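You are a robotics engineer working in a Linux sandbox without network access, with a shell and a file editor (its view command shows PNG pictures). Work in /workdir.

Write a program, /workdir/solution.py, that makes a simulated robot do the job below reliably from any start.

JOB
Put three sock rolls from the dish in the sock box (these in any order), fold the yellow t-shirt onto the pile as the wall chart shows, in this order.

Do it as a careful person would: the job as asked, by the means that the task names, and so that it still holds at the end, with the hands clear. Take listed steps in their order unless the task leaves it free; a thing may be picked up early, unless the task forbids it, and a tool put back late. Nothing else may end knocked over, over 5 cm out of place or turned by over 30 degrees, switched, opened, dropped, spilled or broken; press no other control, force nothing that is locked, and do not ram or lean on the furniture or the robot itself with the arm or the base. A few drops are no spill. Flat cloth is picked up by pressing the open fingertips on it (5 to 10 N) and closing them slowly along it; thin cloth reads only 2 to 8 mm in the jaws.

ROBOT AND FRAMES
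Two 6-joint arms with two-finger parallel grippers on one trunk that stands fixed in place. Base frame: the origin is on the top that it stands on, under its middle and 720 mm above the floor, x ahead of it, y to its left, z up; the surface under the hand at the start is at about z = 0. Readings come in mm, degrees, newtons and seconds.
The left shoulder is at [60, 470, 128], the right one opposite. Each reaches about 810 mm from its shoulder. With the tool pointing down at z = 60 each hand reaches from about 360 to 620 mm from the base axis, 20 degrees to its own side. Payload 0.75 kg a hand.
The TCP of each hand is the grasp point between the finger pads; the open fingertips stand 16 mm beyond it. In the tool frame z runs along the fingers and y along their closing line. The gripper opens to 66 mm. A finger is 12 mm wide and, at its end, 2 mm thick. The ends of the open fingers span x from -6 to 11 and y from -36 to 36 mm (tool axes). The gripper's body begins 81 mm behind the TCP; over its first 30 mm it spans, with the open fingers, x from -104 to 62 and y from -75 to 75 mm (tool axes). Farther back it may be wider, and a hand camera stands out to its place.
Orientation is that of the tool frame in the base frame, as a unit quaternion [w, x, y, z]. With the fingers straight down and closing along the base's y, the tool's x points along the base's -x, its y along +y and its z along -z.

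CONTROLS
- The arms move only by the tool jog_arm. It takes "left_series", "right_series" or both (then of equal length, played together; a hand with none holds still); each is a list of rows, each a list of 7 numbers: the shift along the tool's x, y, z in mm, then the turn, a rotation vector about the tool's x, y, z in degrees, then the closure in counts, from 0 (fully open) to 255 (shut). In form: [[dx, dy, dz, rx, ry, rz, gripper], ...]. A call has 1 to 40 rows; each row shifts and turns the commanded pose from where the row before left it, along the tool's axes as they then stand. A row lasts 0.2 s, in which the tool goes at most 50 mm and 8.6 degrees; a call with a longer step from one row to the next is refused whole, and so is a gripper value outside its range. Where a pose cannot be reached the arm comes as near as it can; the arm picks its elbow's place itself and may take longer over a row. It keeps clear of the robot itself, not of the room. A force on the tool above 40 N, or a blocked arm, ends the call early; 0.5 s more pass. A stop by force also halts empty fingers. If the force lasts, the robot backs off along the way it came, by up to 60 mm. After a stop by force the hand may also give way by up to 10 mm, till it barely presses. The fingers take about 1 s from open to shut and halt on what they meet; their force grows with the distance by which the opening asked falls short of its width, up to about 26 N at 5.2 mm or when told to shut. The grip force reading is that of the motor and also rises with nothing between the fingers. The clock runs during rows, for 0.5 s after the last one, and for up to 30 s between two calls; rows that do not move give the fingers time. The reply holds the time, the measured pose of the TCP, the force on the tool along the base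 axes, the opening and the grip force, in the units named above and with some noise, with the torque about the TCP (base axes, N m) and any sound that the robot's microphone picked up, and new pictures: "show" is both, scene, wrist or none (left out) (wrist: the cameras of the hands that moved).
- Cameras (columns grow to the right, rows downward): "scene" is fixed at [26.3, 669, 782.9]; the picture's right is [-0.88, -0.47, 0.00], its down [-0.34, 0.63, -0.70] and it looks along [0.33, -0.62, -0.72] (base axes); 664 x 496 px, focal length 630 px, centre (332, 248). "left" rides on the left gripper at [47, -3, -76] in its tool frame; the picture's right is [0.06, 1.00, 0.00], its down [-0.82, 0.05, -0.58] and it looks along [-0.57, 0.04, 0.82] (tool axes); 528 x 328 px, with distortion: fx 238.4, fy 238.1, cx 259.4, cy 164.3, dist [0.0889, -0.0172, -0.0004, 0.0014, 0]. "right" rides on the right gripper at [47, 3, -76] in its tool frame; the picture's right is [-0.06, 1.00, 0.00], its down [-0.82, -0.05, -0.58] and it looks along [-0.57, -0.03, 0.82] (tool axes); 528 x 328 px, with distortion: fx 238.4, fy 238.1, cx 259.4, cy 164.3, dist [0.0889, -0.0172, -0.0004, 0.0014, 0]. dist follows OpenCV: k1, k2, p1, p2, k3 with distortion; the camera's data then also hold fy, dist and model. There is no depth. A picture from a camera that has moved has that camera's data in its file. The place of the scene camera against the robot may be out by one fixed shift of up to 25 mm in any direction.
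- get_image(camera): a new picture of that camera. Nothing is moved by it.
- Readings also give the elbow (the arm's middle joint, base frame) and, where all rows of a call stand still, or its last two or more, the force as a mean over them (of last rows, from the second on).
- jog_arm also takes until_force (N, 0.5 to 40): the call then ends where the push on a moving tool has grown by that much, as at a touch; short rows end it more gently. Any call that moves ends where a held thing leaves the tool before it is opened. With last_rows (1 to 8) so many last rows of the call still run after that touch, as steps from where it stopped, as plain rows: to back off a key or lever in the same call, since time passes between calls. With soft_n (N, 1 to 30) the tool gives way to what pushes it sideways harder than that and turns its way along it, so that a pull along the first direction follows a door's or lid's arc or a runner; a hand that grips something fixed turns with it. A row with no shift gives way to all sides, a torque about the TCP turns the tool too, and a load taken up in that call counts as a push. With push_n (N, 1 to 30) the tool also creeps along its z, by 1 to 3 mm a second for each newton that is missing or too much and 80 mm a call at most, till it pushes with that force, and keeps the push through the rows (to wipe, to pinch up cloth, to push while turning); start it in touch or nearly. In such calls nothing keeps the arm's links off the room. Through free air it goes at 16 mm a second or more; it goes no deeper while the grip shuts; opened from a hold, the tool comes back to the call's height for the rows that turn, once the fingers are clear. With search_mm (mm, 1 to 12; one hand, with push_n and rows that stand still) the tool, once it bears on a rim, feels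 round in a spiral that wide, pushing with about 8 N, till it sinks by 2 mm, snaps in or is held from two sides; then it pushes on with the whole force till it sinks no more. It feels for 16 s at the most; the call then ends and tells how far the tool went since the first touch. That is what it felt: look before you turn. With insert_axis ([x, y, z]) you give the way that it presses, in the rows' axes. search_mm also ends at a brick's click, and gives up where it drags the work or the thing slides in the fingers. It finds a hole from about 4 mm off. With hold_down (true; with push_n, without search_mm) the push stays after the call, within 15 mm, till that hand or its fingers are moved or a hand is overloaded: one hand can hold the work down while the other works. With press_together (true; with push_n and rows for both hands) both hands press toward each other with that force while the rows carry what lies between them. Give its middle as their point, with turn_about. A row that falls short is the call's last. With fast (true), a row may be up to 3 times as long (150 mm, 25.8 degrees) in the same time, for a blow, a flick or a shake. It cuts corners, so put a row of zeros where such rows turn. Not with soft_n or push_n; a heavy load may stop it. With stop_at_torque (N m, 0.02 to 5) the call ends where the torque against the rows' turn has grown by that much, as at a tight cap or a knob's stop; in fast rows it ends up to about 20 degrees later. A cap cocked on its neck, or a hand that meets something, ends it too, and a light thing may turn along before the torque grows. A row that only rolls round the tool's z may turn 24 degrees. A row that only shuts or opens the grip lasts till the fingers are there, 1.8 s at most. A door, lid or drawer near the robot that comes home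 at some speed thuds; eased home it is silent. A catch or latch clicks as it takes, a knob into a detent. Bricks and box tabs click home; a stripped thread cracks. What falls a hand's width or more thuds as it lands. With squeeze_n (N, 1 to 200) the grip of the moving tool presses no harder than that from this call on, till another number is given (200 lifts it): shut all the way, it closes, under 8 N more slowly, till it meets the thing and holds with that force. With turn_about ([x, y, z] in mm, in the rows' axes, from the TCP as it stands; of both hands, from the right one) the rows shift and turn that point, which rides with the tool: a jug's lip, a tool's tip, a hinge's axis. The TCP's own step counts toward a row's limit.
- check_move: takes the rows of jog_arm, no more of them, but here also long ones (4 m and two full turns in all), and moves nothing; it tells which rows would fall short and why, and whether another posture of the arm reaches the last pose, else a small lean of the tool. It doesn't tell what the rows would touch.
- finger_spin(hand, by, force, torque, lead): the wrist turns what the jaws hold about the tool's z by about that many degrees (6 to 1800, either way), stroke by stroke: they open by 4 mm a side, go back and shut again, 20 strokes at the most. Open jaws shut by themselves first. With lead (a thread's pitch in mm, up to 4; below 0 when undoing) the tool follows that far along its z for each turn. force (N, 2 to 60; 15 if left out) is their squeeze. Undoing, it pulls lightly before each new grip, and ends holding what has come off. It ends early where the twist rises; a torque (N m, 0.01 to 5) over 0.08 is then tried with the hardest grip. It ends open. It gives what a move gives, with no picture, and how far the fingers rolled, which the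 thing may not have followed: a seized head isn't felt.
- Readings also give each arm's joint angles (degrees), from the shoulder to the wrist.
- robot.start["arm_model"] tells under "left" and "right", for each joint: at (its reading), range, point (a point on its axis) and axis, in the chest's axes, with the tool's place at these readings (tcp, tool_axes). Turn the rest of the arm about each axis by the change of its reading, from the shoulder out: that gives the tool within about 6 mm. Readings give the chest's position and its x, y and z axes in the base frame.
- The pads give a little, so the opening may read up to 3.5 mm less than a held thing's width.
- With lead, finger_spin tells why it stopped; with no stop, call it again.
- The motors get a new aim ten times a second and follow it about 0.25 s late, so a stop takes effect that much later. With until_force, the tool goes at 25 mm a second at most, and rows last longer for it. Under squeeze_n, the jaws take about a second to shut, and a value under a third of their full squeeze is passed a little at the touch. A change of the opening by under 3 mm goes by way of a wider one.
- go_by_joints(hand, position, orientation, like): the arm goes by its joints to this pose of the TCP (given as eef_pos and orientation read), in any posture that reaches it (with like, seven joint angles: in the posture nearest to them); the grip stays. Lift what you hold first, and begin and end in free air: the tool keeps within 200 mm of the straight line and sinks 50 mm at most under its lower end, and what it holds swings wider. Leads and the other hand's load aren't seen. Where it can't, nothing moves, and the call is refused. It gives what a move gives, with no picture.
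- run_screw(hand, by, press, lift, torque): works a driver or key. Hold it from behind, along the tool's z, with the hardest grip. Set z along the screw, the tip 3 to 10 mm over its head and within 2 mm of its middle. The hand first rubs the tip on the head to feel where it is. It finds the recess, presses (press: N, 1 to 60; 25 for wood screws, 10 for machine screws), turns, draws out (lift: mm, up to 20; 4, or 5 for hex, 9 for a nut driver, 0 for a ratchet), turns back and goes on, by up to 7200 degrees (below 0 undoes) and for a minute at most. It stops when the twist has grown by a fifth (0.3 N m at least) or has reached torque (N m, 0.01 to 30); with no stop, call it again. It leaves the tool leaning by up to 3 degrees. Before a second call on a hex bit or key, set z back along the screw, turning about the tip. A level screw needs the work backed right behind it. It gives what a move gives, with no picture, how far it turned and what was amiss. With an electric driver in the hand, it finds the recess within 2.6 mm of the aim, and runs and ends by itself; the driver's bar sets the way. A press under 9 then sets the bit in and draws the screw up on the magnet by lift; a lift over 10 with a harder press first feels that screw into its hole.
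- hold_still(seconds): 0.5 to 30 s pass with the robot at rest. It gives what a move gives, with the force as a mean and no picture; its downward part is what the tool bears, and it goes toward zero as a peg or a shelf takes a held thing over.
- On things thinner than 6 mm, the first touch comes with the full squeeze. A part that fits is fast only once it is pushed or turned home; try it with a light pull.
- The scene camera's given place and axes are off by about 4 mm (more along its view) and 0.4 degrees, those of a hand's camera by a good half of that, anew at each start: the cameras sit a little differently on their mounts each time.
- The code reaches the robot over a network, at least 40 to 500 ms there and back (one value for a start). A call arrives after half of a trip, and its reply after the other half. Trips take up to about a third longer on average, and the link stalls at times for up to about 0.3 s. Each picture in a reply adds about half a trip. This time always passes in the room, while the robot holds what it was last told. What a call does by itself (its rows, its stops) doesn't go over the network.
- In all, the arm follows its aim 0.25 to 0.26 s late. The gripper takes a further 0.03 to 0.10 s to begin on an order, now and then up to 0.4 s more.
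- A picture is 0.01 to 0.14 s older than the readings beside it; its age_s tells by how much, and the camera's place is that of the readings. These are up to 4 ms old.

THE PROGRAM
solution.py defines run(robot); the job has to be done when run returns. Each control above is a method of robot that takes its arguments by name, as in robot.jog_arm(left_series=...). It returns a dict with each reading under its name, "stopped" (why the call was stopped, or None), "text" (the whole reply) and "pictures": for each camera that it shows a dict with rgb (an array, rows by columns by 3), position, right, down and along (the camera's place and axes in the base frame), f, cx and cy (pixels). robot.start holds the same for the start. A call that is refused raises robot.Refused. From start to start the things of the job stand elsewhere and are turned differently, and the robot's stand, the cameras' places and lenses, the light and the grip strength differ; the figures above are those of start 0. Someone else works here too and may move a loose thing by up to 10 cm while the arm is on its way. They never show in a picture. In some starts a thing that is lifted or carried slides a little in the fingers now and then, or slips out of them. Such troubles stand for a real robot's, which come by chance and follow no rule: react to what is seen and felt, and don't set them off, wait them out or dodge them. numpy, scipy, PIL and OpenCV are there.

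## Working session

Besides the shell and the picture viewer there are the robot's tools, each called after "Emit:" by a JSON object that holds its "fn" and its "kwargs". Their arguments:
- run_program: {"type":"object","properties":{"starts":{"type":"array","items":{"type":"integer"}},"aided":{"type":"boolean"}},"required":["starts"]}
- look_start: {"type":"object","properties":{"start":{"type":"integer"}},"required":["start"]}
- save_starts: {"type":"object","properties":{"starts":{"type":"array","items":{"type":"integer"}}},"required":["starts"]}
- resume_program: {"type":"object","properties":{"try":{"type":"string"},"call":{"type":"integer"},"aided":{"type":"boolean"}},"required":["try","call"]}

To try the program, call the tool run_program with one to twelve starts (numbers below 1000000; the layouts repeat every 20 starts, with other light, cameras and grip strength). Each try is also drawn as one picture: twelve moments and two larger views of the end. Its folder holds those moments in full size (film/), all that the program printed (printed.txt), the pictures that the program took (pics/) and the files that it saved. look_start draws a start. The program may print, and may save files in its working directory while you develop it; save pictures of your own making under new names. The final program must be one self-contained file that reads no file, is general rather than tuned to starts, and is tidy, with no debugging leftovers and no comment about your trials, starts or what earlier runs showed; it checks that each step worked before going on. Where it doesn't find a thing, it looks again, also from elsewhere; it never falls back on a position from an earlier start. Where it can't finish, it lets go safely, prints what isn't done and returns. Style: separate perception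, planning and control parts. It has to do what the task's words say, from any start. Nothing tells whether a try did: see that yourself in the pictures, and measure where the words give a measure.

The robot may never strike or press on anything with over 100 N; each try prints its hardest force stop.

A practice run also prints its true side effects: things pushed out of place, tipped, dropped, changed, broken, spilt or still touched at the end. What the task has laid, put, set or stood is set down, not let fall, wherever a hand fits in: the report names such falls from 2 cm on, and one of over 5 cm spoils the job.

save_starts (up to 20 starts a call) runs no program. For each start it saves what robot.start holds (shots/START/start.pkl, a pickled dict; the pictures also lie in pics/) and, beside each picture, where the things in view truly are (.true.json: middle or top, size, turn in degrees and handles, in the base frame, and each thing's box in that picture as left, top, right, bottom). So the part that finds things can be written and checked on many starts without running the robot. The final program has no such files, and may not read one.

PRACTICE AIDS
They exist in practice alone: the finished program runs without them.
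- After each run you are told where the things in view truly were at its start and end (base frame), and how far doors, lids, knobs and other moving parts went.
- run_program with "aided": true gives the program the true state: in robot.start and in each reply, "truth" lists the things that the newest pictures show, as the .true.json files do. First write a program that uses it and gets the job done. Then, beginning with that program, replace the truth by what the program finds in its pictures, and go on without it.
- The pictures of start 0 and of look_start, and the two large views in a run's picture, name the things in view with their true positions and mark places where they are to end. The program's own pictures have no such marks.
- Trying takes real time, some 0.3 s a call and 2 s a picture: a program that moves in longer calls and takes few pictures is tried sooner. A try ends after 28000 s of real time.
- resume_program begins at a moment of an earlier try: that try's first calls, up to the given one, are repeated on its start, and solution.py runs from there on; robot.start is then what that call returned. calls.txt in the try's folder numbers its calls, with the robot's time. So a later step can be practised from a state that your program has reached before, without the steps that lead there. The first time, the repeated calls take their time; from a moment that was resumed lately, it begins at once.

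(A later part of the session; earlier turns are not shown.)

View /workdir/tmp/z.png

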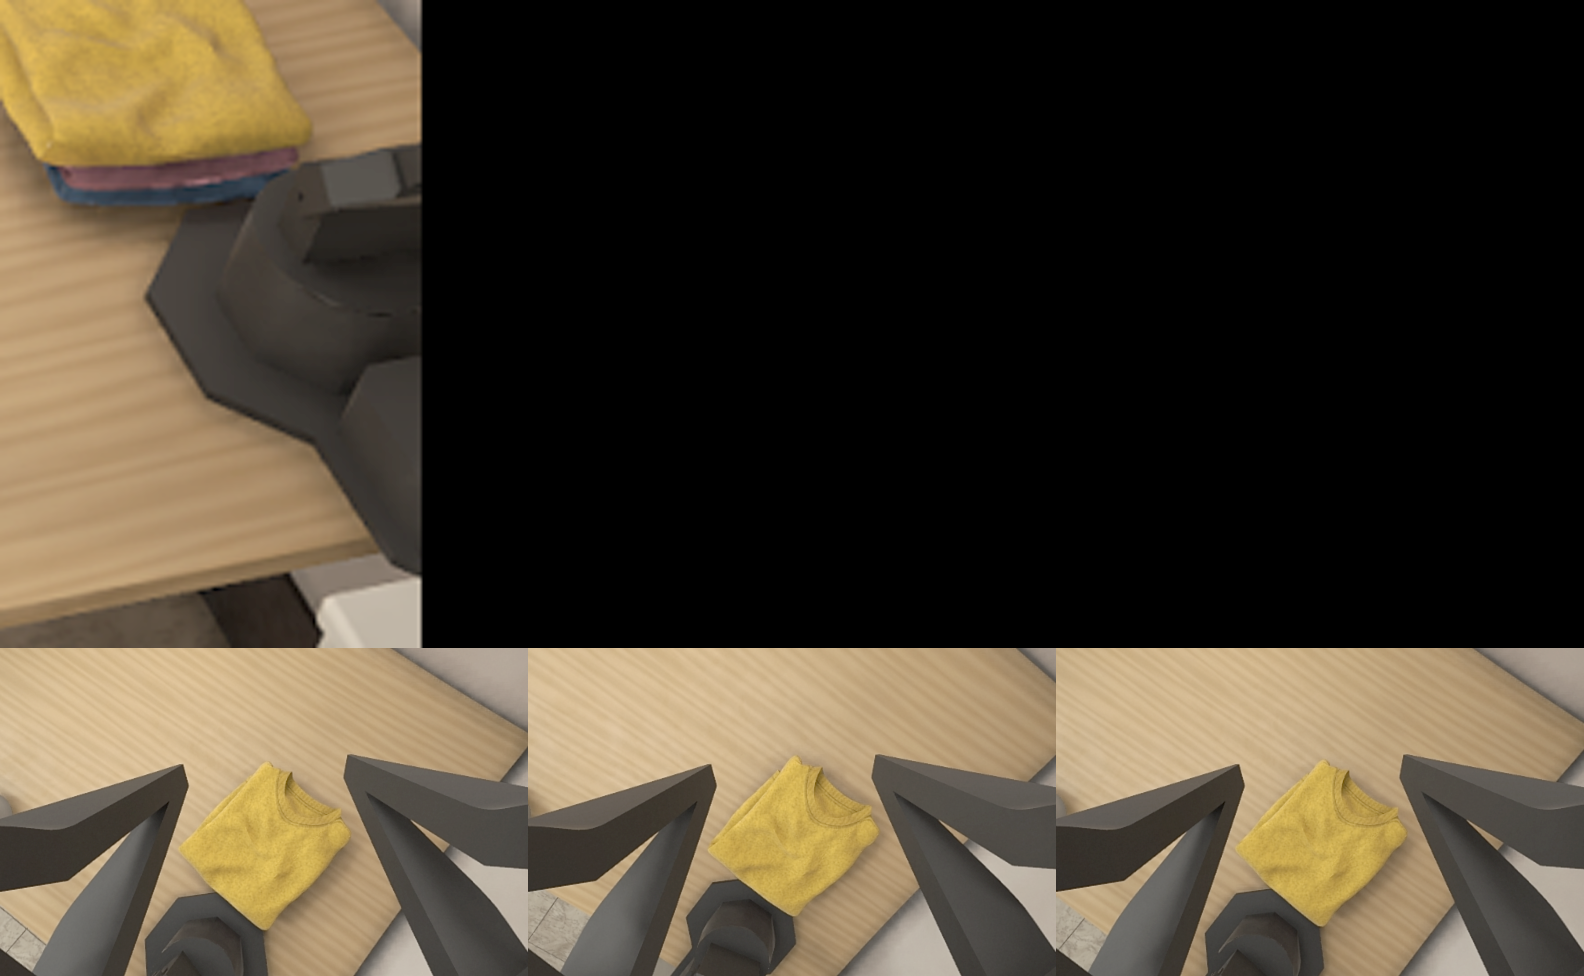

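```bash
cd /workdir && sed -n 420,925p solution.py
```

```text
    """The rectangle round a coloured thing that reaches from one height to another."""
    seen = top_view(view, colour, high)
    patch = largest_patch(seen > 0, 14000)
    if patch is None:
        return None
    upper = patch.outline[~grown(seen == 0, 2)[patch.rim]]
    if len(upper) < 0.85 * len(patch.outline):
        return None
    origin = view.camera()[0]
    lower = origin + (upper - origin) * (origin[2] - low) / (origin[2] - high)

    def reaches(yaw):
        """How far the outline's rays are sure to be from the middle, toward the four sides."""
        sides = np.array([direction(yaw + angle) for angle in (0, 90, 180, 270)]).T
        return np.minimum((upper - patch.centre) @ sides, (lower - patch.centre) @ sides)

    yaw = cv2.minAreaRect(patch.outline[:, :2].astype(np.float32))[2]
    yaw = least_squares(lambda x: (reaches(x[0]) - x[1:]).max(1),
                        [yaw, *np.percentile(reaches(yaw), 92, axis=0)], loss="cauchy", f_scale=2).x[0]
    front, left, back, right = np.percentile(reaches(yaw), 97, axis=0)
    middle = Frame(patch.centre, yaw).point((front - back) / 2, (left - right) / 2)
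    if front + back > left + right:
        return Block(Frame(middle, yaw), front + back, left + right)
    return Block(Frame(middle, yaw + 90), left + right, front + back)


def find_box(view):
    return find_block(view, "blue", 0.0, BOX_RIM)


def find_socks(view):
    """A frame for each sock roll that is seen whole, along its length."""
    seen, socks = top_view(view, "red", SOCK_MIDDLE), []
    unseen = grown(view.sample(view.clear, GRID + SOCK_MIDDLE * UP) < 0.99, 1)
    for blob in blobs(opened(seen > 0, 2), 0.5 * SOCK_AREA / CELL ** 2):
        points = GRID[blob]
        ray = unit(view.camera()[0] - points.mean(0))
        count = max(1, round(len(points) * CELL ** 2 * ray[2] / SOCK_AREA))
        if count > 3 or unseen[blob].sum() > 12:
            continue
        _, labels, _ = cv2.kmeans(points.astype(np.float32), count, None,
                                  (cv2.TERM_CRITERIA_MAX_ITER, 20, 0), 4, cv2.KMEANS_PP_CENTERS)
        for part in (points[labels[:, 0] == k] for k in range(count)):
            slant = ray[:2] / ray[2] * 9.0  # the roll's height smears it along the line of sight
            spread = np.cov(part[:, :2].T) - np.outer(slant, slant)
            socks.append(Frame(part.mean(0), heading(np.linalg.eigh(spread)[1][:, 1])))
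    return socks


def find_neckline(view, shirt, z=3.0, leeway=14):
    """How clearly a thin dark line follows the deep curve of the collar's front, and where across."""
    half = 56 + leeway
    spots = np.stack(np.meshgrid(np.arange(320.0, 420), np.arange(-half, half + 1), indexing="ij"), -1)
    shade = np.log(view.sample(view.rgb[..., 1], shirt.place(spots) + z * UP) + 6)
    lines = cv2.GaussianBlur(shade, (0, 0), 3.0) - cv2.GaussianBlur(shade, (0, 0), 1.2)
    across, middles = np.arange(-36, 37), np.arange(-leeway, leeway + 1, 2)
    curves = [[lines[low + (bend * across ** 2).astype(int), half + middle + across] for middle in middles]
              for low in range(42 - leeway, 40 + leeway) for bend in (0.009, 0.011, 0.0135)]
    strengths = np.percentile(curves, 35, axis=2).max(0) / max(np.median(np.abs(lines)), 1e-3)
    return strengths.max(), middles[strengths.argmax()]


def find_collar(view, folded, z):
    """The neckline at the end that a folded shirt's frame points at."""
    return find_neckline(view, Frame(folded.frame.point(folded.length / 2 - SHIRT_LENGTH), folded.frame.yaw), z, 24)


def find_pile(view):
    """The top shirt of the pile, its frame pointing at the collar."""
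    pile = find_block(view, "pink", PILE_TOP - 16, PILE_TOP - 5)
    if pile is None:
        return None
    size = np.multiply(pile[1:], PILE_ROUNDING)
    ways_round = [Block(Frame(pile.frame.origin, pile.frame.yaw + angle), *size) for angle in (0, 180)]
    return max(ways_round, key=lambda block: find_collar(view, block, PILE_TOP - 2))


class Clutter:
    """Where other things stand on the table. What the shirt covers stays as it was last seen."""

    def __init__(self):
        self.distances = np.full(GRID.shape[:2], np.inf)

    def update(self, views, cloth):
        taken = opened(agreed(views, "neither shirt nor table", 8.0), 3)
        taken |= (self.distances == 0) & grown(cloth.mask, 3)
        self.distances = CELL * cv2.distanceTransform((~taken).astype(np.uint8), cv2.DIST_L2, 5)

    def room(self, points):
        return self.distances[cells_at(points)]


# ---------------------------------------------------------------------------
# Perception: the shirt
# ---------------------------------------------------------------------------

def find_cloth(views, z=4.0):
    return largest_patch(agreed(views, "yellow", z), 6000)


def hangs_under(view, tip):
    """Whether cloth hangs in the air under a point."""
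    spots = np.array([[tip + [x, 0, -z] for x in range(-90, 91, 10)] for z in range(200, 321, 20)])
    return (colour_at(view, "yellow", spots) > 0).mean() > 0.1


def refine_cloth(cloth, view, z=4.0):
    """The footprint with what a view from close by shows of it put in."""
    seen = top_view(view, "yellow", z)
    near = np.linalg.norm(GRID - at_height(view.camera()[0]), axis=2) < 150
    return largest_patch(np.where(near & (seen != 0), seen > 0, cloth.mask), 6000) or cloth


def find_lie(cloth):
    """The frame of the whole shirt that contains the cloth and shares most of its outline."""
    corner = np.array([-400, -600])
    polygon = (np.r_[HALF_SHIRT, HALF_SHIRT[::-1] * [1, -1]] - corner) / CELL
    inside = cv2.fillPoly(np.zeros((600, 600), np.uint8), [polygon[:, ::-1].astype(np.int32)], 1)
    depth, distance = (CELL * cv2.distanceTransform(mask, cv2.DIST_L2, 5) for mask in (inside, 1 - inside))
    merit = np.exp(-((depth + distance) / 11) ** 2) - np.clip((distance - 8) / 20, 0, 1.5)
    centres = np.stack(np.meshgrid(range(110, 350, 8), range(-96, 97, 8)), -1).reshape(-1, 1, 2)
    fits = []
    for frame in (Frame(cloth.centre, yaw) for yaw in range(0, 360, 6)):
        cells = np.clip((np.transpose(frame.local(cloth.outline[::6])) + centres - corner) / CELL, 0, 599)
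        merits = merit[tuple(cells.astype(int).T)].mean(0)
        fits.append((merits.max(), Frame(frame.point(*-centres[merits.argmax(), 0]), frame.yaw)))
    return max(fits, key=lambda fit: fit[0])[1]


def find_hem(cloth):
    """A frame at a square end of the hem's width that faces the robot, pointing into the cloth."""
    best, least = None, 6.5
    for a, b in combinations(cloth.corners() if cloth.area > 65000 else [], 2):
        frame = Frame((a + b) / 2, wrap(heading(b - a) + 90, 180))
        if (abs(length(b - a) - 2 * HALF_WIDTH) < 50 and abs(frame.yaw) < 40
                and frame.local(cloth.outline)[0].min() > -45):
            frame, gaps = cloth.fit(frame, outline_points(HEM_END))
            if gaps.mean() < least:
                best, least = frame, gaps.mean()
    return best


def find_flat_shirt(cloth, hem, slack):
    """The frame from the hem's middle toward the collar, if the body lies flat."""
    frame, gaps = cloth.fit(hem, outline_points(HEM_END, COLLAR_END))
    lacking = 1 - cloth.covers(frame.place(outline_points(INSIDE_FLANK))).mean()
    return frame if gaps.mean() < 4.5 * slack and lacking < 0.07 * slack ** 2 else None


def edge_distance(view, start, outward):
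    """How far from a point the cloth ends in a direction, seen from close by; None if hidden."""
    spots = np.stack(np.meshgrid(np.arange(45.0, 140), np.arange(-30.0, 31, 5)), -1)
    seen = colour_at(view, "yellow", Frame(start, heading(outward)).place(spots) + 11 * UP)
    ends = [spots[0, k, 0] for line in seen for k in np.flatnonzero(np.diff(line) == -2)[-1:]]
    return float(np.median(ends)) if len(ends) > 3 else None


def find_oblong(cloth, yaw):
    """The rectangle of folded cloth, pointing roughly at a yaw, and how far the outline strays."""
    def strays(x):
        along, across = Frame(x, x[2]).local(cloth.outline)
        return np.maximum(np.abs(along) - x[3], np.abs(across) - x[4])

    reaches = np.percentile(np.abs(Frame(cloth.centre, yaw).local(cloth.outline)), 80, axis=1)
    x = least_squares(strays, [*cloth.centre[:2], yaw, *reaches], loss="cauchy", f_scale=3).x
    frame = Frame(x, x[2])
    along, across = frame.local(cloth.outline)
    collar = np.percentile(along, 98)
    stray = max(np.abs(across).max() - x[4], -along.min() - x[3], along.max() - x[3] - COLLAR_JUT)
    return Block(Frame(frame.point((collar - x[3]) / 2), x[2]), collar + x[3], 2 * x[4]), stray


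def long_axis(cloth, yaw):
    """The heading of the cloth's longer side that is nearer to a yaw."""
    _, (first, second), angle = cv2.minAreaRect(cloth.outline[:, :2].astype(np.float32))
    return yaw + wrap(angle + 90 * (second > first) - yaw, 180)


def find_upper_face(views, cloth, base):
    """Points on the cloth, at the heights above a base at which the views agree."""
    def grain(view):
        shade = np.log(view.rgb[..., :2].astype(np.float32) + 6).mean(2)
        fine = cv2.GaussianBlur(shade, (0, 0), 0.7) - cv2.GaussianBlur(shade, (0, 0), 3.0)
        return np.dstack([np.tanh(fine / 0.03), ~grown(view.robot_parts(), 4)])

    window = tuple(slice(max(0, cells.min() - 5), cells.max() + 5) for cells in cloth.rim)
    grains, heights, mismatch = [grain(view) for view in views], np.arange(-4.0, 72, 2), []
    for z in base + heights:
        seen = [view.sample(image, GRID[window] + z * UP).T for view, image in zip(views, grains)]
        sums = sum((a[1] * b[1] > 0.99) * np.array([(a[0] - b[0]) ** 2, a[0] ** 2 + b[0] ** 2])
                   for a, b in combinations(seen, 2))
        mismatch.append(np.divide(*gaussian_filter(sums + 1e-7, (0, 2.6, 2.6))).T)
    best = (mismatch + gaussian_filter(mismatch, (2, 6, 6))).argmin(0)
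    inner = ~grown(~cloth.mask, 6)[window]
    return GRID[window][inner] + gaussian_filter(median_filter(heights[best], 7), 1.5)[inner, None] * UP


# A folded shirt: its rectangle and the share of it that the cloth fills, its outline, how far cloth sticks
# out and stands up, where it is highest, its collar's offset, and the area of the pile that shows round it.
Packet = namedtuple("Packet", "frame length width fill outline stray lump peak collar bare")


def find_packet(views, yaw, base):
    """The folded shirt on a base of this height, its collar roughly toward the yaw."""
    cloth = find_cloth(views[-1:], base + 18)
    if cloth is None:
        return None
    block, stray = find_oblong(cloth, yaw)
    face = find_upper_face(views, cloth, base)
    peak = face[face[:, 2].argmax()]
    strength, collar = find_collar(views[-1], block, base + 16)
    pink = GRID[opened(top_view(views[-1], "pink", base) > 0, 1)]
    bare = (np.linalg.norm(pink - cloth.centre, axis=1) < 220).sum() * CELL ** 2
    return Packet(*block, cloth.area / block.length / block.width, cloth.outline, stray,
                  peak[2] - np.median(face[:, 2]), peak, collar if strength > NECKLINE_SHOWS else np.inf, bare)


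# ---------------------------------------------------------------------------
# Planning
# ---------------------------------------------------------------------------

# Postures of the left arm, mirrored by the right: varied views of the room, and the whole table.
SURVEY = [(-12, -34, 121, -7, 37, 41), (3, -12, 101, -53, 101, 12), (-50, -21, 118, 17, 44, -1),
          (-23, 8, 42, -4, 97, -3), (-33, 9, 48, -14, 107, -19), (-50, -7, 55, 3, 117, -30),
          (-60, -24, 93, 59, 64, -58), (-53, -23, 95, -15, 72, -49), (-39, -25, 115, -29, 25, -72)]
OVERVIEW = (-19, -11, 38, -59, 100, -140)
ACROSS_THE_TABLE = (-68, 34, 38, -20, 33, -155)
CAMERA = np.array([47.0, 0.0, -76.0]) - TIP  # from the fingertips, tool axes
SIGHT = unit(np.array([-0.67, 0.0, 0.74]))  # the camera's clearest line between the open fingers

WORK_PLACE = np.array([320.0, -40.0, 0.0])
# What the cloth covers when it is more than a heap, when its lie can be guessed, and when that is plain.
LOOSE_AREA, OPEN_AREA, PLAIN_AREA = 50000.0, 85000.0, 112000.0
WIDEST_SPAN, SAFE_SPAN = 420.0, 270.0  # what the two sleeves allow, and what any two corners do

CHEST_FOLD, HEM_FOLD = 92.0, 77.0  # from the middle of the shirt to its side folds
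CHEST = 315.0  # from the hem to where the sleeves are folded in
TIP_INSET = 22.0  # how far inside an outer point the cloth is pinched
FINGER_ROOM = 32.0  # what a fingertip on the table keeps from other things
CURL = -18.0  # the tilt that curls a held edge of folded cloth, so that its corners do not droop
RIGHT_LIMIT = -638.0  # the y that no part of the right hand may pass

# What the chart allows: off the pile's size and edges, sticking out, and standing up.
SIZE_LIMIT, STRAY_LIMIT, LUMP_LIMIT = 17.0, 10.0, 17.0

# A hold on an edge of the cloth: the inner finger stands `depth` inside the edge point.
# With a dip the hand leans outward, so that the outer fingertip is the lower one.
Pinch = namedtuple("Pinch", "edge outward depth gap pitch dip", defaults=[26, 36, 0, 0])


def viewing_pose(arm, target, distance, yaw, pitch):
    """A pose from which the target shows between the open fingers."""
    axes = turn(z=yaw) @ turn(y=180 - pitch)
    for _ in range(3):
        pose = arm.pose(target - axes @ (CAMERA + distance * SIGHT), yaw, pitch)
        axes = pose.axes
    return pose


def top_pose(arm, target, distance, slant=0.0):
    return viewing_pose(arm, target, distance, arm.azimuth(target) + 148 * arm.side, slant - 36)


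def is_inside(block, point):
    along, across = block.frame.local(point)
    return abs(along) < block.length / 2 - 5 and abs(across) < block.width / 2 - 5


def has_moved(before, now):
    return (length(now.frame.origin - before.frame.origin) > 14
            or abs(wrap(now.frame.yaw - before.frame.yaw, 180)) > 10)


def free_slot(box, socks):
    """The first of three places along the box that has room, else the roomiest."""
    slots = [box.frame.point(share * (box.length / 2 - 53)) for share in (-1, 0, 1)]
    slots.sort(key=lambda slot: slot[1])
    return max(slots, key=lambda slot: min([48] + [length(slot - sock.origin) for sock in socks]))


def middle_line(clutter):
    """The y on which to lay the shirt out so that its sleeves keep clear of other things."""
    def room(y):
        tips = [(x, y + side * 225) for x in (435, 485) for side in (1, -1)]
        return min(FINGER_ROOM + 15, clutter.room(tips).min())

    return max(np.arange(-20.0, -90, -5), key=room)


def is_well_placed(shirt, clutter):
    return abs(shirt.yaw) < 10 and length(shirt.point(SHIRT_LENGTH / 2) - [364, middle_line(clutter), 0]) < 55


def kept_clear(pinch, clutter):
    """The pinch moved into the cloth until its fingers have room beside other things, or None."""
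    for shift in range(0, 50, 4):
        edge = pinch.edge - shift * pinch.outward
        if clutter.room([edge + (gap - pinch.depth) * pinch.outward for gap in (0, pinch.gap)]).min() >= FINGER_ROOM:
            return pinch._replace(edge=edge)
    return None


def pinch_pose(arm, pinch, z):
    middle = pinch.edge - pinch.outward * (pinch.depth - pinch.gap / 2)
    yaw = arm.easy_yaw(middle, heading(pinch.outward) + 90)
    return arm.pose(at_height(middle, z), yaw, pinch.pitch, -pinch.dip * (direction(yaw + 90) @ pinch.outward))


def nearest_hold(arm, cloth, clutter, point):
    """The point of the outline nearest to the given one where the arm has reach and room, or None."""
    points = cloth.outline
    outward = points - cloth.centre
    spots = points - TIP_INSET * outward / np.linalg.norm(outward, axis=1, keepdims=True)
    points = points[(np.linalg.norm(spots - at_height(arm.shoulder), axis=1) < 690) & (spots[:, 0] > 110)
                    & (spots[:, 0] < 595) & (clutter.room(spots) > FINGER_ROOM + 20)]
    return points[np.linalg.norm(points - point, axis=1).argmin()] if len(points) else None


def holds_near(hands, cloth, clutter, points):
    """For each hand an outer point of the cloth near one of the two given, or None."""
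    tips = {hand: nearest_hold(hand.arm, cloth, clutter, point) for hand, point in share_out(hands, points).items()}
    a, b = tips.values()
    return tips if a is not None and b is not None and length(b - a) > 150 else None


def holds_on_heap(hands, cloth, clutter, whim):
    """Two far corners of a heap, not both at the far end, where the last holds come to lie."""
    def merit(tips):
        a, b = tips.values()
        span = length(b - a)
        return min(span, WIDEST_SPAN - span / 3) - 200 * (min(a[0], b[0]) > far) + whim * np.random.random()

    far = max(440, cloth.outline[:, 0].min() + 30)
    choices = (holds_near(hands, cloth, clutter, pair) for pair in combinations(cloth.corners(), 2))
    return max(filter(None, choices), key=merit, default=None)


def trailing_corners(cloth, way):
    """The two corners that hung lowest when the cloth was drawn out a way along x."""
    return [cloth.extreme(unit(np.array([-way, side, 0.0]))) for side in (0.8, -0.8)]


def both_sides(frame, along, across):
    return [frame.point(along, across), frame.point(along, -across)]


def share_out(hands, points):
    """A point for each hand, such that the arms do not cross."""
    def ways(order):
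        return sum(length(point - hand.arm.shoulder) for hand, point in zip(hands, order))

    return dict(zip(hands, min(permutations(points), key=ways)))


def tip_pinch(arm, cloth, tip):
    """A hold just inside an outer point of rumpled cloth."""
    outward = unit(tip - cloth.centre)
    spot = cloth.extreme(outward, tip, 30) - TIP_INSET * outward
    return Pinch(spot, direction(arm.azimuth(spot) + 90), 20, 40, 20)


def side_of(frame, hand):
    """The level direction across the frame toward a hand's own side."""
    return frame.across * np.sign(frame.across[1] * hand.side)


def hem_corner(cloth, shirt, outward):
    return cloth.extreme(unit(outward - shirt.along), shirt.origin + HALF_WIDTH * outward, 60)


def hem_pinch(cloth, hem, outward):
    inside = hem_corner(cloth, hem, outward) - 18 * outward + 30 * hem.along
    return Pinch(cloth.exit(inside, -hem.along), -hem.along, pitch=15)


def collar_pinch(cloth, folded, outward):
    """A hold on folded cloth at its collar end, beside the collar."""
    side = cloth.exit(folded.frame.point(folded.length / 2 - 45), outward)
    return Pinch(cloth.exit(side - 20 * outward, folded.frame.along), folded.frame.along, 41, 50, 28, 6)


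def pair_poses(hands, middle, span, pitch):
    """Both hands facing each other across the table, their jaws closing fore and aft.

    They bow the cloth a little, so that its sides curl toward the table when it is drawn to the robot.
    """
    return {hand: hand.arm.pose(np.add(middle, [0, hand.side * span / 2, 0]), -80 * hand.side, pitch)
            for hand in hands}


def laying_path(way):
    """The (x, z, pitch) of hands that lower a hanging cloth and draw it out along x."""
    start, end = (580, 168) if way < 0 else (125, 552)
    return [(start + 25 * way, 470, 60), (start, 420, 55), (start + 100 * way, 320, 45),
            (start + 280 * way, 140, 30), (end - 70 * way, 50, 25), (end, 14, 25)]


def quarter_turn_path():
    """The (middle, heading from the right hand to the left, pitch) that sets hanging cloth down crosswise."""
    return [((360, -50, 300), 90, 40), ((335, -70, 380), 120, 55), ((335, -100, 380), 150, 55),
            ((335, -170, 350), 180, 58), ((335, -135, 200), 183, 42), ((335, -50, 60), 185, 25),
            ((335, -10, 14), 185, 20)]


def arc(start, end, rise, points=8):
    """Half an ellipse from one point over to another, `rise` times as high as a half circle."""
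    angles = np.linspace(0, np.pi, points + 1)[1:]
    return [start + (end - start) * (1 - np.cos(t)) / 2 + UP * rise * np.sin(t) * length(end - start) / 2
            for t in angles]


def sleeve_pinch(cloth, shirt, outward):
    return Pinch(cloth.exit(shirt.point(CHEST), outward), outward)


def flank_pinch(cloth, shirt, outward):
    inside = hem_corner(cloth, shirt, outward) + 20 * shirt.along - 30 * outward
    return Pinch(cloth.exit(inside, outward), outward, 22, 32)


def folded_reach(reach, half, z):
    """How far from the middle to set down a hold, at a height, for a fold `half` from the middle."""
    rolled_in = reach < 115  # the sleeve's fold has taken the edge along, and hides how much cloth there is
    return min(36 if rolled_in else 55, 2 * half - reach + 0.6 * z)


def rolling_path(hold, hem, along):
    """The (point, lean) of hands that draw the cloth away from the trunk, then roll its end over the hem.

    They rise late and come down steeply, since a flat pull would drag the lower half along.
    """
    shift = along * np.clip(min(190 - hem[0], 585 - hold[0]), 0, 60)
    start, end = hold + shift, hem + shift - 10 * along
    return [(at_height(start + share * (end - start), z), lean) for share, z, lean in
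            ((0, 22, 6), (0.06, 55, 4), (0.2, 90, 4), (0.5, 112, 8), (0.8, 132, 10), (0.915, 132, 11),
             (0.97, 92, 12), (0.995, 60, 12), (1, 30, 12))]


def place_beside(pile):
    """Where the folded shirt should lie to be drawn sideways onto the pile."""
    ahead = pile.ahead()
    return Frame((np.clip(ahead.point(8, 400)[0], 270, 410), -70),
                 pile.yaw - ahead.yaw + np.clip(ahead.yaw, -15, 15))


def side_pose(arm, tip, frame, tilt):
    """A pose for holding the right side of folded cloth, the fingers tilted toward its middle."""
    return arm.pose(tip, frame.yaw, 0, tilt)


def tilt_within_limit(tip, tilt):
    """The tilt, up to the one wished, at which the right hand stays inside the side limit."""
    angles = np.radians(np.arange(45))
    sticks_out = np.maximum(216 * np.sin(angles) + 42, 115 * np.sin(angles) + 78 * np.cos(angles))
    return min(tilt, np.degrees(angles[tip[1] - sticks_out > RIGHT_LIMIT].max(initial=0)))


def aim_on(pile):
    """The frame toward which to draw folded cloth, since it trails and swings a little behind the hand."""
    off_the_arm = np.clip(240 - length(pile.origin - at_height(Arm(-1).shoulder)), 0, 6)
    return Frame(pile.ahead().point(off_the_arm, -6), pile.ahead().yaw - 2)


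def dragging_path(goal, hold):
    """The (point, tilt) of the hand that draws folded cloth onto the pile by a hold on its right side.

    It comes along the line through the cloth's middle and the hold, so that the cloth does not swing round,
    and high over the pile's edge, so that the cloth does not take the top shirt along.
    """
    end, back = goal.point(*hold), goal.across - goal.along * (hold[0] + 2) / 100
    return [(end + to_go * back + z * UP, tilt) for to_go, z, tilt in
            ((265, 82, CURL), (225, 104, CURL), (160, 118, CURL), (110, 136, CURL), (70, 132, CURL),
             (38, 106, CURL / 3), (16, 80, 25), (0, 66, 25))]


def as_stacked(packet):
    """A folded shirt as it will be once the pull onto the pile has drawn it wider and evened it."""
    return packet._replace(length=packet.length - 3, width=packet.width + 8, stray=packet.stray - 3)


def flaws_of(packet, pile):
    """What keeps a folded shirt from being neat and of the pile's size."""
    flaws = {"its length is off": abs(packet.length - pile.length) > SIZE_LIMIT,
             "its width is off": abs(packet.width - pile.width) > SIZE_LIMIT,
             "it is not square": packet.fill < 0.92,
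             "something sticks out": packet.stray > STRAY_LIMIT,
             "its collar is not in the middle on top": abs(packet.collar) > 22}
    return [flaw for flaw, found in flaws.items() if found]


def flaws_on_pile(packet, pile):
    """The same, and what keeps it from lying smooth and flush on the pile."""
    outline = np.array(pile.frame.local(packet.outline))
    overhangs = np.array([outline.max(1), -outline.min(1)]) - [pile.length / 2, pile.width / 2]
    flaws = {"it is not smooth": packet.lump > LUMP_LIMIT,
             "it lies askew": abs(wrap(packet.frame.yaw - pile.frame.yaw)) > 9,
             "it is off the pile's edges": np.abs(overhangs).max() > SIZE_LIMIT or packet.bare > 3500}
    return flaws_of(packet, pile) + [flaw for flaw, found in flaws.items() if found]


# ---------------------------------------------------------------------------
# Control
# ---------------------------------------------------------------------------

WIDE = 66.0  # the jaws' full opening
PRESS = 11.0  # the force reading, friction included, with which fingertips press on cloth
```

```bash
cd /workdir && sed -n 1440,1754p solution.py
```

```text
        span, self.heap_span = self.heap_span, SAFE_SPAN
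        return self.hang_and_lay(1, span)

    def turn_over(self, shirt):
        """Hang the shirt by its sleeves, set it down crosswise, change hands and lay it out again."""
        rig, hands = self.rig, self.hands
        tips = holds_near(hands, self.cloth, self.clutter, both_sides(shirt, *SLEEVE_TIP))
        if tips is None:
            raise StepFailed("the sleeves are out of reach")
        self.take_tips(tips)
        motion = self.lifted()
        for middle, angle, pitch in quarter_turn_path():
            ends = {hand: middle + direction(angle) * hand.side * min(rig.span, 370) / 2 for hand in hands}
            motion.line({hand: hand.arm.pose(end, hand.arm.azimuth(end), pitch) for hand, end in ends.items()})
        motion.run()
        rig.let_go(dict.fromkeys(hands, np.zeros(3)))
        self.look()
        leading_corners = {hand: self.cloth.extreme(direction(angle - 90 - 50 * hand.side), ends[other], 70)
                           for hand, other in permutations(hands)}
        self.take_tips(leading_corners)
        spread_span, crosswise_span = (length(np.subtract(*pair.values())) for pair in (tips, leading_corners))
        self.hang_and_lay(1, min(spread_span - 2 * TIP_INSET, crosswise_span + 10, 370))

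    def fetch(self):
        """Bring the cloth to the middle of the table with one hand."""
        hand = self.rig.left if self.cloth.centre[1] > 0 else self.rig.right
        tip = nearest_hold(hand.arm, self.cloth, self.clutter, WORK_PLACE)
        if tip is None:
            return self.take_off(Frame(self.cloth.centre, 0))
        self.take_tips({hand: tip})
        return self.lay_alone(hand)

    def take_off(self, spot):
        """Lift the cloth off the pile and lay it on the table."""
        rig, hand = self.rig, self.rig.right
        for gap, angle in ((44, 0), (56, 60), (WIDE, 0)):
            pose = hand.arm.pose(spot.point(0, 0, PILE_TOP + 6), hand.arm.easy_yaw(spot.origin, spot.yaw + angle))
            rig.approach({hand: Pose(pose.tip + 70 * UP, pose.axes)})
            rig.pinch({hand: pose}, gap, {hand: np.zeros(3)})
            rig.motion([hand]).line({hand: hand.shifted(40 * UP)}, step=14).run(keep_hold=False)
            if hand.holds:
                return self.lay_alone(hand)
        raise StepFailed("the cloth could not be pinched")

    def lay_alone(self, hand):
        """Lay what one hand holds across the middle of the table."""
        self.rig.make_room_for([hand])
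        own_side, motion = np.array([0.0, hand.side, 0.0]), self.rig.motion([hand])
        for point, z, pitch in ((hand.aim.tip, max(520, hand.tip[2]), 60), (WORK_PLACE - 130 * own_side, 480, 70),
                                (WORK_PLACE, 200, 35), (WORK_PLACE + 150 * own_side, 20, 20)):
            motion.swing({hand: hand.arm.pose(at_height(point, z), hand.arm.azimuth(point), pitch)}, gap=0.0)
        motion.run(keep_hold=False)
        self.rig.let_go({hand: np.zeros(3)})

    def recover(self, trouble):
        """After a failed step, set down what is still held and free the hands."""
        for _ in range(3):
            try:
                holders = [hand for hand in self.hands if hand.holds]
                if len(holders) == 1 and holders[0].tip[2] > 100:
                    self.lay_alone(holders[0])
                elif holders:
                    low = {hand: hand.arm.pose(at_height(hand.aim.tip, min(hand.aim.tip[2], 40)),
                                               hand.attitude[0], 25) for hand in holders}
                    self.rig.motion(low).line(low).run(keep_hold=False)
                low = [hand for hand in self.hands if hand.tip[2] < 100]
                return self.rig.let_go(dict.fromkeys(low, np.zeros(3))) if low else None
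            except StepFailed:
                continue

    def spread(self):
        """Hang the shirt by its sleeves and by its hem in turn until it lies flat, square and face down."""
        way = 0
        for attempt in range(30):
            last, way = way, 0
            try:
                self.look()
                hem = find_hem(self.cloth)
                slack = np.clip(0.4 + 0.1 * attempt, 1, 1.6)
                shirt = last < 0 and hem and find_flat_shirt(self.cloth, hem, slack)
                if shirt and self.is_face_up(shirt):
                    self.turn_over(shirt)
                    way = 1
                elif shirt and is_well_placed(shirt, self.clutter):
                    return shirt
                elif attempt % 12 == 11 and self.cloth.area < PLAIN_AREA:
                    self.fetch()
                else:
                    way = self.lay_anew(hem, last, 8 * attempt)
            except StepFailed as trouble:
                self.recover(trouble)
        raise StepFailed("the shirt would not spread")

    def lay_anew(self, hem, last, whim):
        """Hang the shirt by other points than last time, and tell which way along x it was drawn out."""
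        cloth = self.cloth
        if hem and last >= 0:
            self.lay_by_hem(hem)
            return -1
        if cloth.area > (PLAIN_AREA if last > 0 else OPEN_AREA):
            lie = find_lie(cloth)
            if (last <= 0 or abs(lie.yaw) > 50) and self.lay_by_points(both_sides(lie, *SLEEVE_TIP), 1):
                return 1
        if last and cloth.area > LOOSE_AREA and self.lay_by_points(trailing_corners(cloth, last), -last):
            return -last
        self.open_heap(whim)
        return 1

    def is_face_up(self, shirt):
        hand = self.rig.right
        view, = self.rig.look_from({hand: top_pose(hand.arm, shirt.point(SHIRT_LENGTH - 55), 230)})
        return find_neckline(view, shirt)[0] > NECKLINE_SHOWS


class ShirtJob(Spreader):
    """Folds the spread shirt and puts it on the pile."""

    PLACES = [(360, -440), (280, -400), (460, -450), (380, -320)]

    def __init__(self, rig):
        super().__init__(rig)
        self.out_of_time = False

    def run(self):
        """Fold and stack the shirt, afresh for as long as it is not neat and there is time."""
        while True:
            try:
                flaws = self.fold_and_stack()
            except StepFailed as trouble:
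                flaws = [str(trouble)]
                self.recover(trouble)
            if not flaws:
                return
            if self.out_of_time:
                raise StepFailed(", ".join(flaws))
            self.out_of_time = self.rig.time > LAST_FRESH_START

    def fold_and_stack(self):
        """Go through the chart once and tell the flaws; a flawed shirt is opened again if there is time."""
        folded = self.fold_in_half(self.fold_sides(self.spread()))
        folded = self.line_up(folded, self.find_pile())
        packet, pile = self.inspect(folded.frame, 0), self.find_pile()
        flaws = flaws_of(as_stacked(packet), pile)
        if flaws and not self.out_of_time:
            self.unfold(packet)
            return flaws
        self.stack(packet, pile)
        packet = self.smooth(pile.frame, PILE_TOP)
        flaws = flaws_on_pile(packet, pile)
        if flaws and not self.out_of_time:
            self.take_off(Frame(packet.frame.point(35), packet.frame.yaw))
        return flaws

    def find_pile(self):
        hand = self.rig.right
        for place in self.PLACES:
            view, = self.rig.look_from({hand: top_pose(hand.arm, at_height(place), 540)})
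            pile = find_pile(view)
            if pile:
                view, = self.rig.look_from({hand: top_pose(hand.arm, pile.frame.point(0, 0, PILE_TOP), 400)})
                pile = find_pile(view) or pile
                return pile
        raise StepFailed("the pile is not to be seen")

    def fold_in(self, hand, shirt, plan, along, z, half):
        """Take one point of a side toward the middle until the fold lies `half` from it."""
        rig, outward = self.rig, side_of(shirt, hand)
        self.take([hand], lambda _: plan(self.cloth, shirt, outward))
        start, yaw = hand.aim.tip, hand.attitude[0]
        middle = shirt.point(min(along, shirt.local(start)[0]))
        reach = (start - middle) @ outward
        end = at_height(middle, z) + outward * folded_reach(reach, half, z)

        def at(point):
            return {hand: hand.arm.pose(point, yaw)}

        motion = rig.motion([hand])
        for point in arc(start, end, 0.55, 6):
            motion.line(at(point), step=32)
        motion.rest(1).run()
        for _ in range(2):
            excess = (edge_distance(rig.look(hand), middle + 10 * shirt.along, outward) or half) - half
            if excess < 3:
                break
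            end = end - outward * min(1.6 * excess, 25)
            rig.motion([hand]).line(at(end)).rest(1).run()
        motion = rig.motion([hand]).line(at(end - 15 * outward), gap=50.0, rows=4)
        motion.line(at(end - 30 * outward + 25 * UP), step=15).line(at(end + 90 * UP)).run()

    def fold_sides(self, shirt):
        for hand in self.hands[::-1]:
            self.fold_in(hand, shirt, sleeve_pinch, CHEST, 36, CHEST_FOLD)
            self.fold_in(hand, shirt, flank_pinch, 16, 20, HEM_FOLD)
        self.look()
        strip, stray = find_oblong(self.cloth, shirt.yaw)
        return strip

    def fold_in_half(self, strip):
        """Lay the collar half over the hem half: the fold of hem up, already turned over."""
        rig, frame = self.rig, strip.frame
        outward = {hand: side_of(frame, hand) for hand in self.hands}
        self.take(self.hands, lambda hand: collar_pinch(self.cloth, strip, outward[hand]))
        half_span = rig.span / 2 + 3
        pitch = {hand: hand.attitude[1] for hand in self.hands}
        hem = frame.point(30 - strip.length / 2)
        across = np.mean([frame.local(self.cloth.exit(hem, way))[1] for way in outward.values()])
        hold, motion = (rig.left.aim.tip + rig.right.aim.tip) / 2, rig.motion(self.hands)
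        for point, lean in rolling_path(hold, frame.point(-strip.length / 2, across - 4), frame.along):
            motion.line({hand: hand.arm.pose(point + half_span * way, heading(-way), pitch[hand],
                                             lean * (way @ frame.across)) for hand, way in outward.items()}, step=35)
        motion.run()
        rig.withdraw(dict.fromkeys(self.hands, -frame.along), 30, 38)
        self.look()
        return find_oblong(self.cloth, frame.yaw + 180)[0]

    def slide(self, frame, goal):
        """Press on the middle of the folded shirt and move it from its frame to another."""
        rig, hand = self.rig, self.rig.right
        angle = wrap(goal.yaw - frame.yaw)
        angle += np.clip(angle / 3, -8, 8)  # the cloth trails the fingers
        yaw = hand.arm.azimuth(frame.origin) - angle / 2

        def at(share, z):
            return {hand: hand.arm.pose(frame.origin + share * (goal.origin - frame.origin) + z * UP,
                                        yaw + share * angle)}

        rig.approach(at(0, 75))
        motion = rig.motion([hand]).line(at(0, 1), step=14).rest()
        for share in np.arange(1, 13) / 12:
            motion.line(at(share, 1), touching=True)
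        motion.rest().line(at(1, 80), step=25).run()
        self.look()
        return find_oblong(self.cloth, long_axis(self.cloth, frame.yaw + 0.85 * angle))[0]

    def line_up(self, packet, pile):
        goal = place_beside(pile.frame)
        for _ in range(3):
            if abs(wrap(packet.frame.yaw - goal.yaw)) < 15 and length(packet.frame.origin - goal.origin) < 70:
                return packet
            packet = self.slide(packet.frame, goal)
        raise StepFailed("the folded shirt would not turn toward the pile")

    def inspect(self, frame, base):
        hand, target = self.rig.right, frame.point(0, 0, base + 25)
        views = [self.rig.look_from({hand: top_pose(hand.arm, target, 380, slant)})[0] for slant in (-12, 12, 0)]
        packet = find_packet(views, frame.yaw, base)
        if packet is None:
            raise StepFailed("the folded shirt is not where it was put")
        return packet

    def grip_side(self, packet):
        """Take all layers of the folded shirt at the middle of its right side, and tell where it lay."""
        rig, hand = self.rig, self.rig.right
        for depth in (36, 42, 46):
            frame = packet.frame.ahead()
            with suppress(StepFailed):
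                rig.scoop(hand, self.cloth.exit(frame.point(-2), -frame.across), frame, depth)
                lifted = {hand: side_pose(hand.arm, at_height(hand.tip, 20), frame, 40)}
                rig.motion(lifted).line(lifted).rest(1).run(keep_hold=False)
                if hand.width > ALL_LAYERS:
                    return frame
            rig.withdraw({hand: -frame.across}, 24, 24)
            self.look()
            packet = self.inspect(Frame(self.cloth.centre, packet.frame.yaw), 0)
        raise StepFailed("the folded shirt could not be gripped")

    def stack(self, packet, pile):
        """Draw the folded shirt up onto the pile."""
        rig, hand, frame, goal = self.rig, self.rig.right, self.grip_side(packet), aim_on(pile.frame)
        curled = side_pose(hand.arm, at_height(hand.tip, 50) - 10 * frame.across, frame, CURL)
        motion = rig.motion([hand]).line({hand: curled})
        for tip, tilt in dragging_path(goal, frame.local(hand.tip)):
            motion.line({hand: side_pose(hand.arm, tip, goal, tilt_within_limit(tip, tilt))}, step=22)
        motion.run()
        rig.withdraw({hand: -goal.across}, 28, 22)

    def pat(self, packet, base):
        """Press the highest lump of the folded shirt down."""
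        rig, hand, frame = self.rig, self.rig.right, packet.frame
        room = np.array([packet.length / 2 - 30, packet.width / 2 - 18])
        spot = frame.point(*np.clip(frame.local(packet.peak), -room, room))

        def at(z):
            return {hand: hand.arm.pose(at_height(spot, base + z), frame.ahead().yaw + 90)}

        rig.approach(at(70), gap=30.0)
        rig.motion([hand]).line(at(8), step=15).rest().line(at(70), step=25).run()

    def smooth(self, frame, base):
        """Pat the folded shirt until it is even, and tell how it lies then."""
        packet = self.inspect(frame, base)
        for _ in range(4):
            if packet.lump <= 10:
                break
            self.pat(packet, base)
            packet = self.inspect(frame, base)
        return packet

    def unfold(self, packet):
        """Hang the folded shirt by its collar end, so that it falls open."""
        self.take(self.hands, lambda hand: collar_pinch(self.cloth, packet, side_of(packet.frame, hand)))
        self.hang_and_lay(1)


def run(robot):
    rig = Rig(robot)
    steps = {"putting the sock rolls in the box": SockJob, "folding the t-shirt onto the pile": ShirtJob}
    undone = list(steps)
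    try:
        rig.survey()
        for step, job in steps.items():
            job(rig).run()
            undone.remove(step)
    except StepFailed as trouble:
        print(f"Not done: {'; '.join(undone)} ({trouble}).")
```

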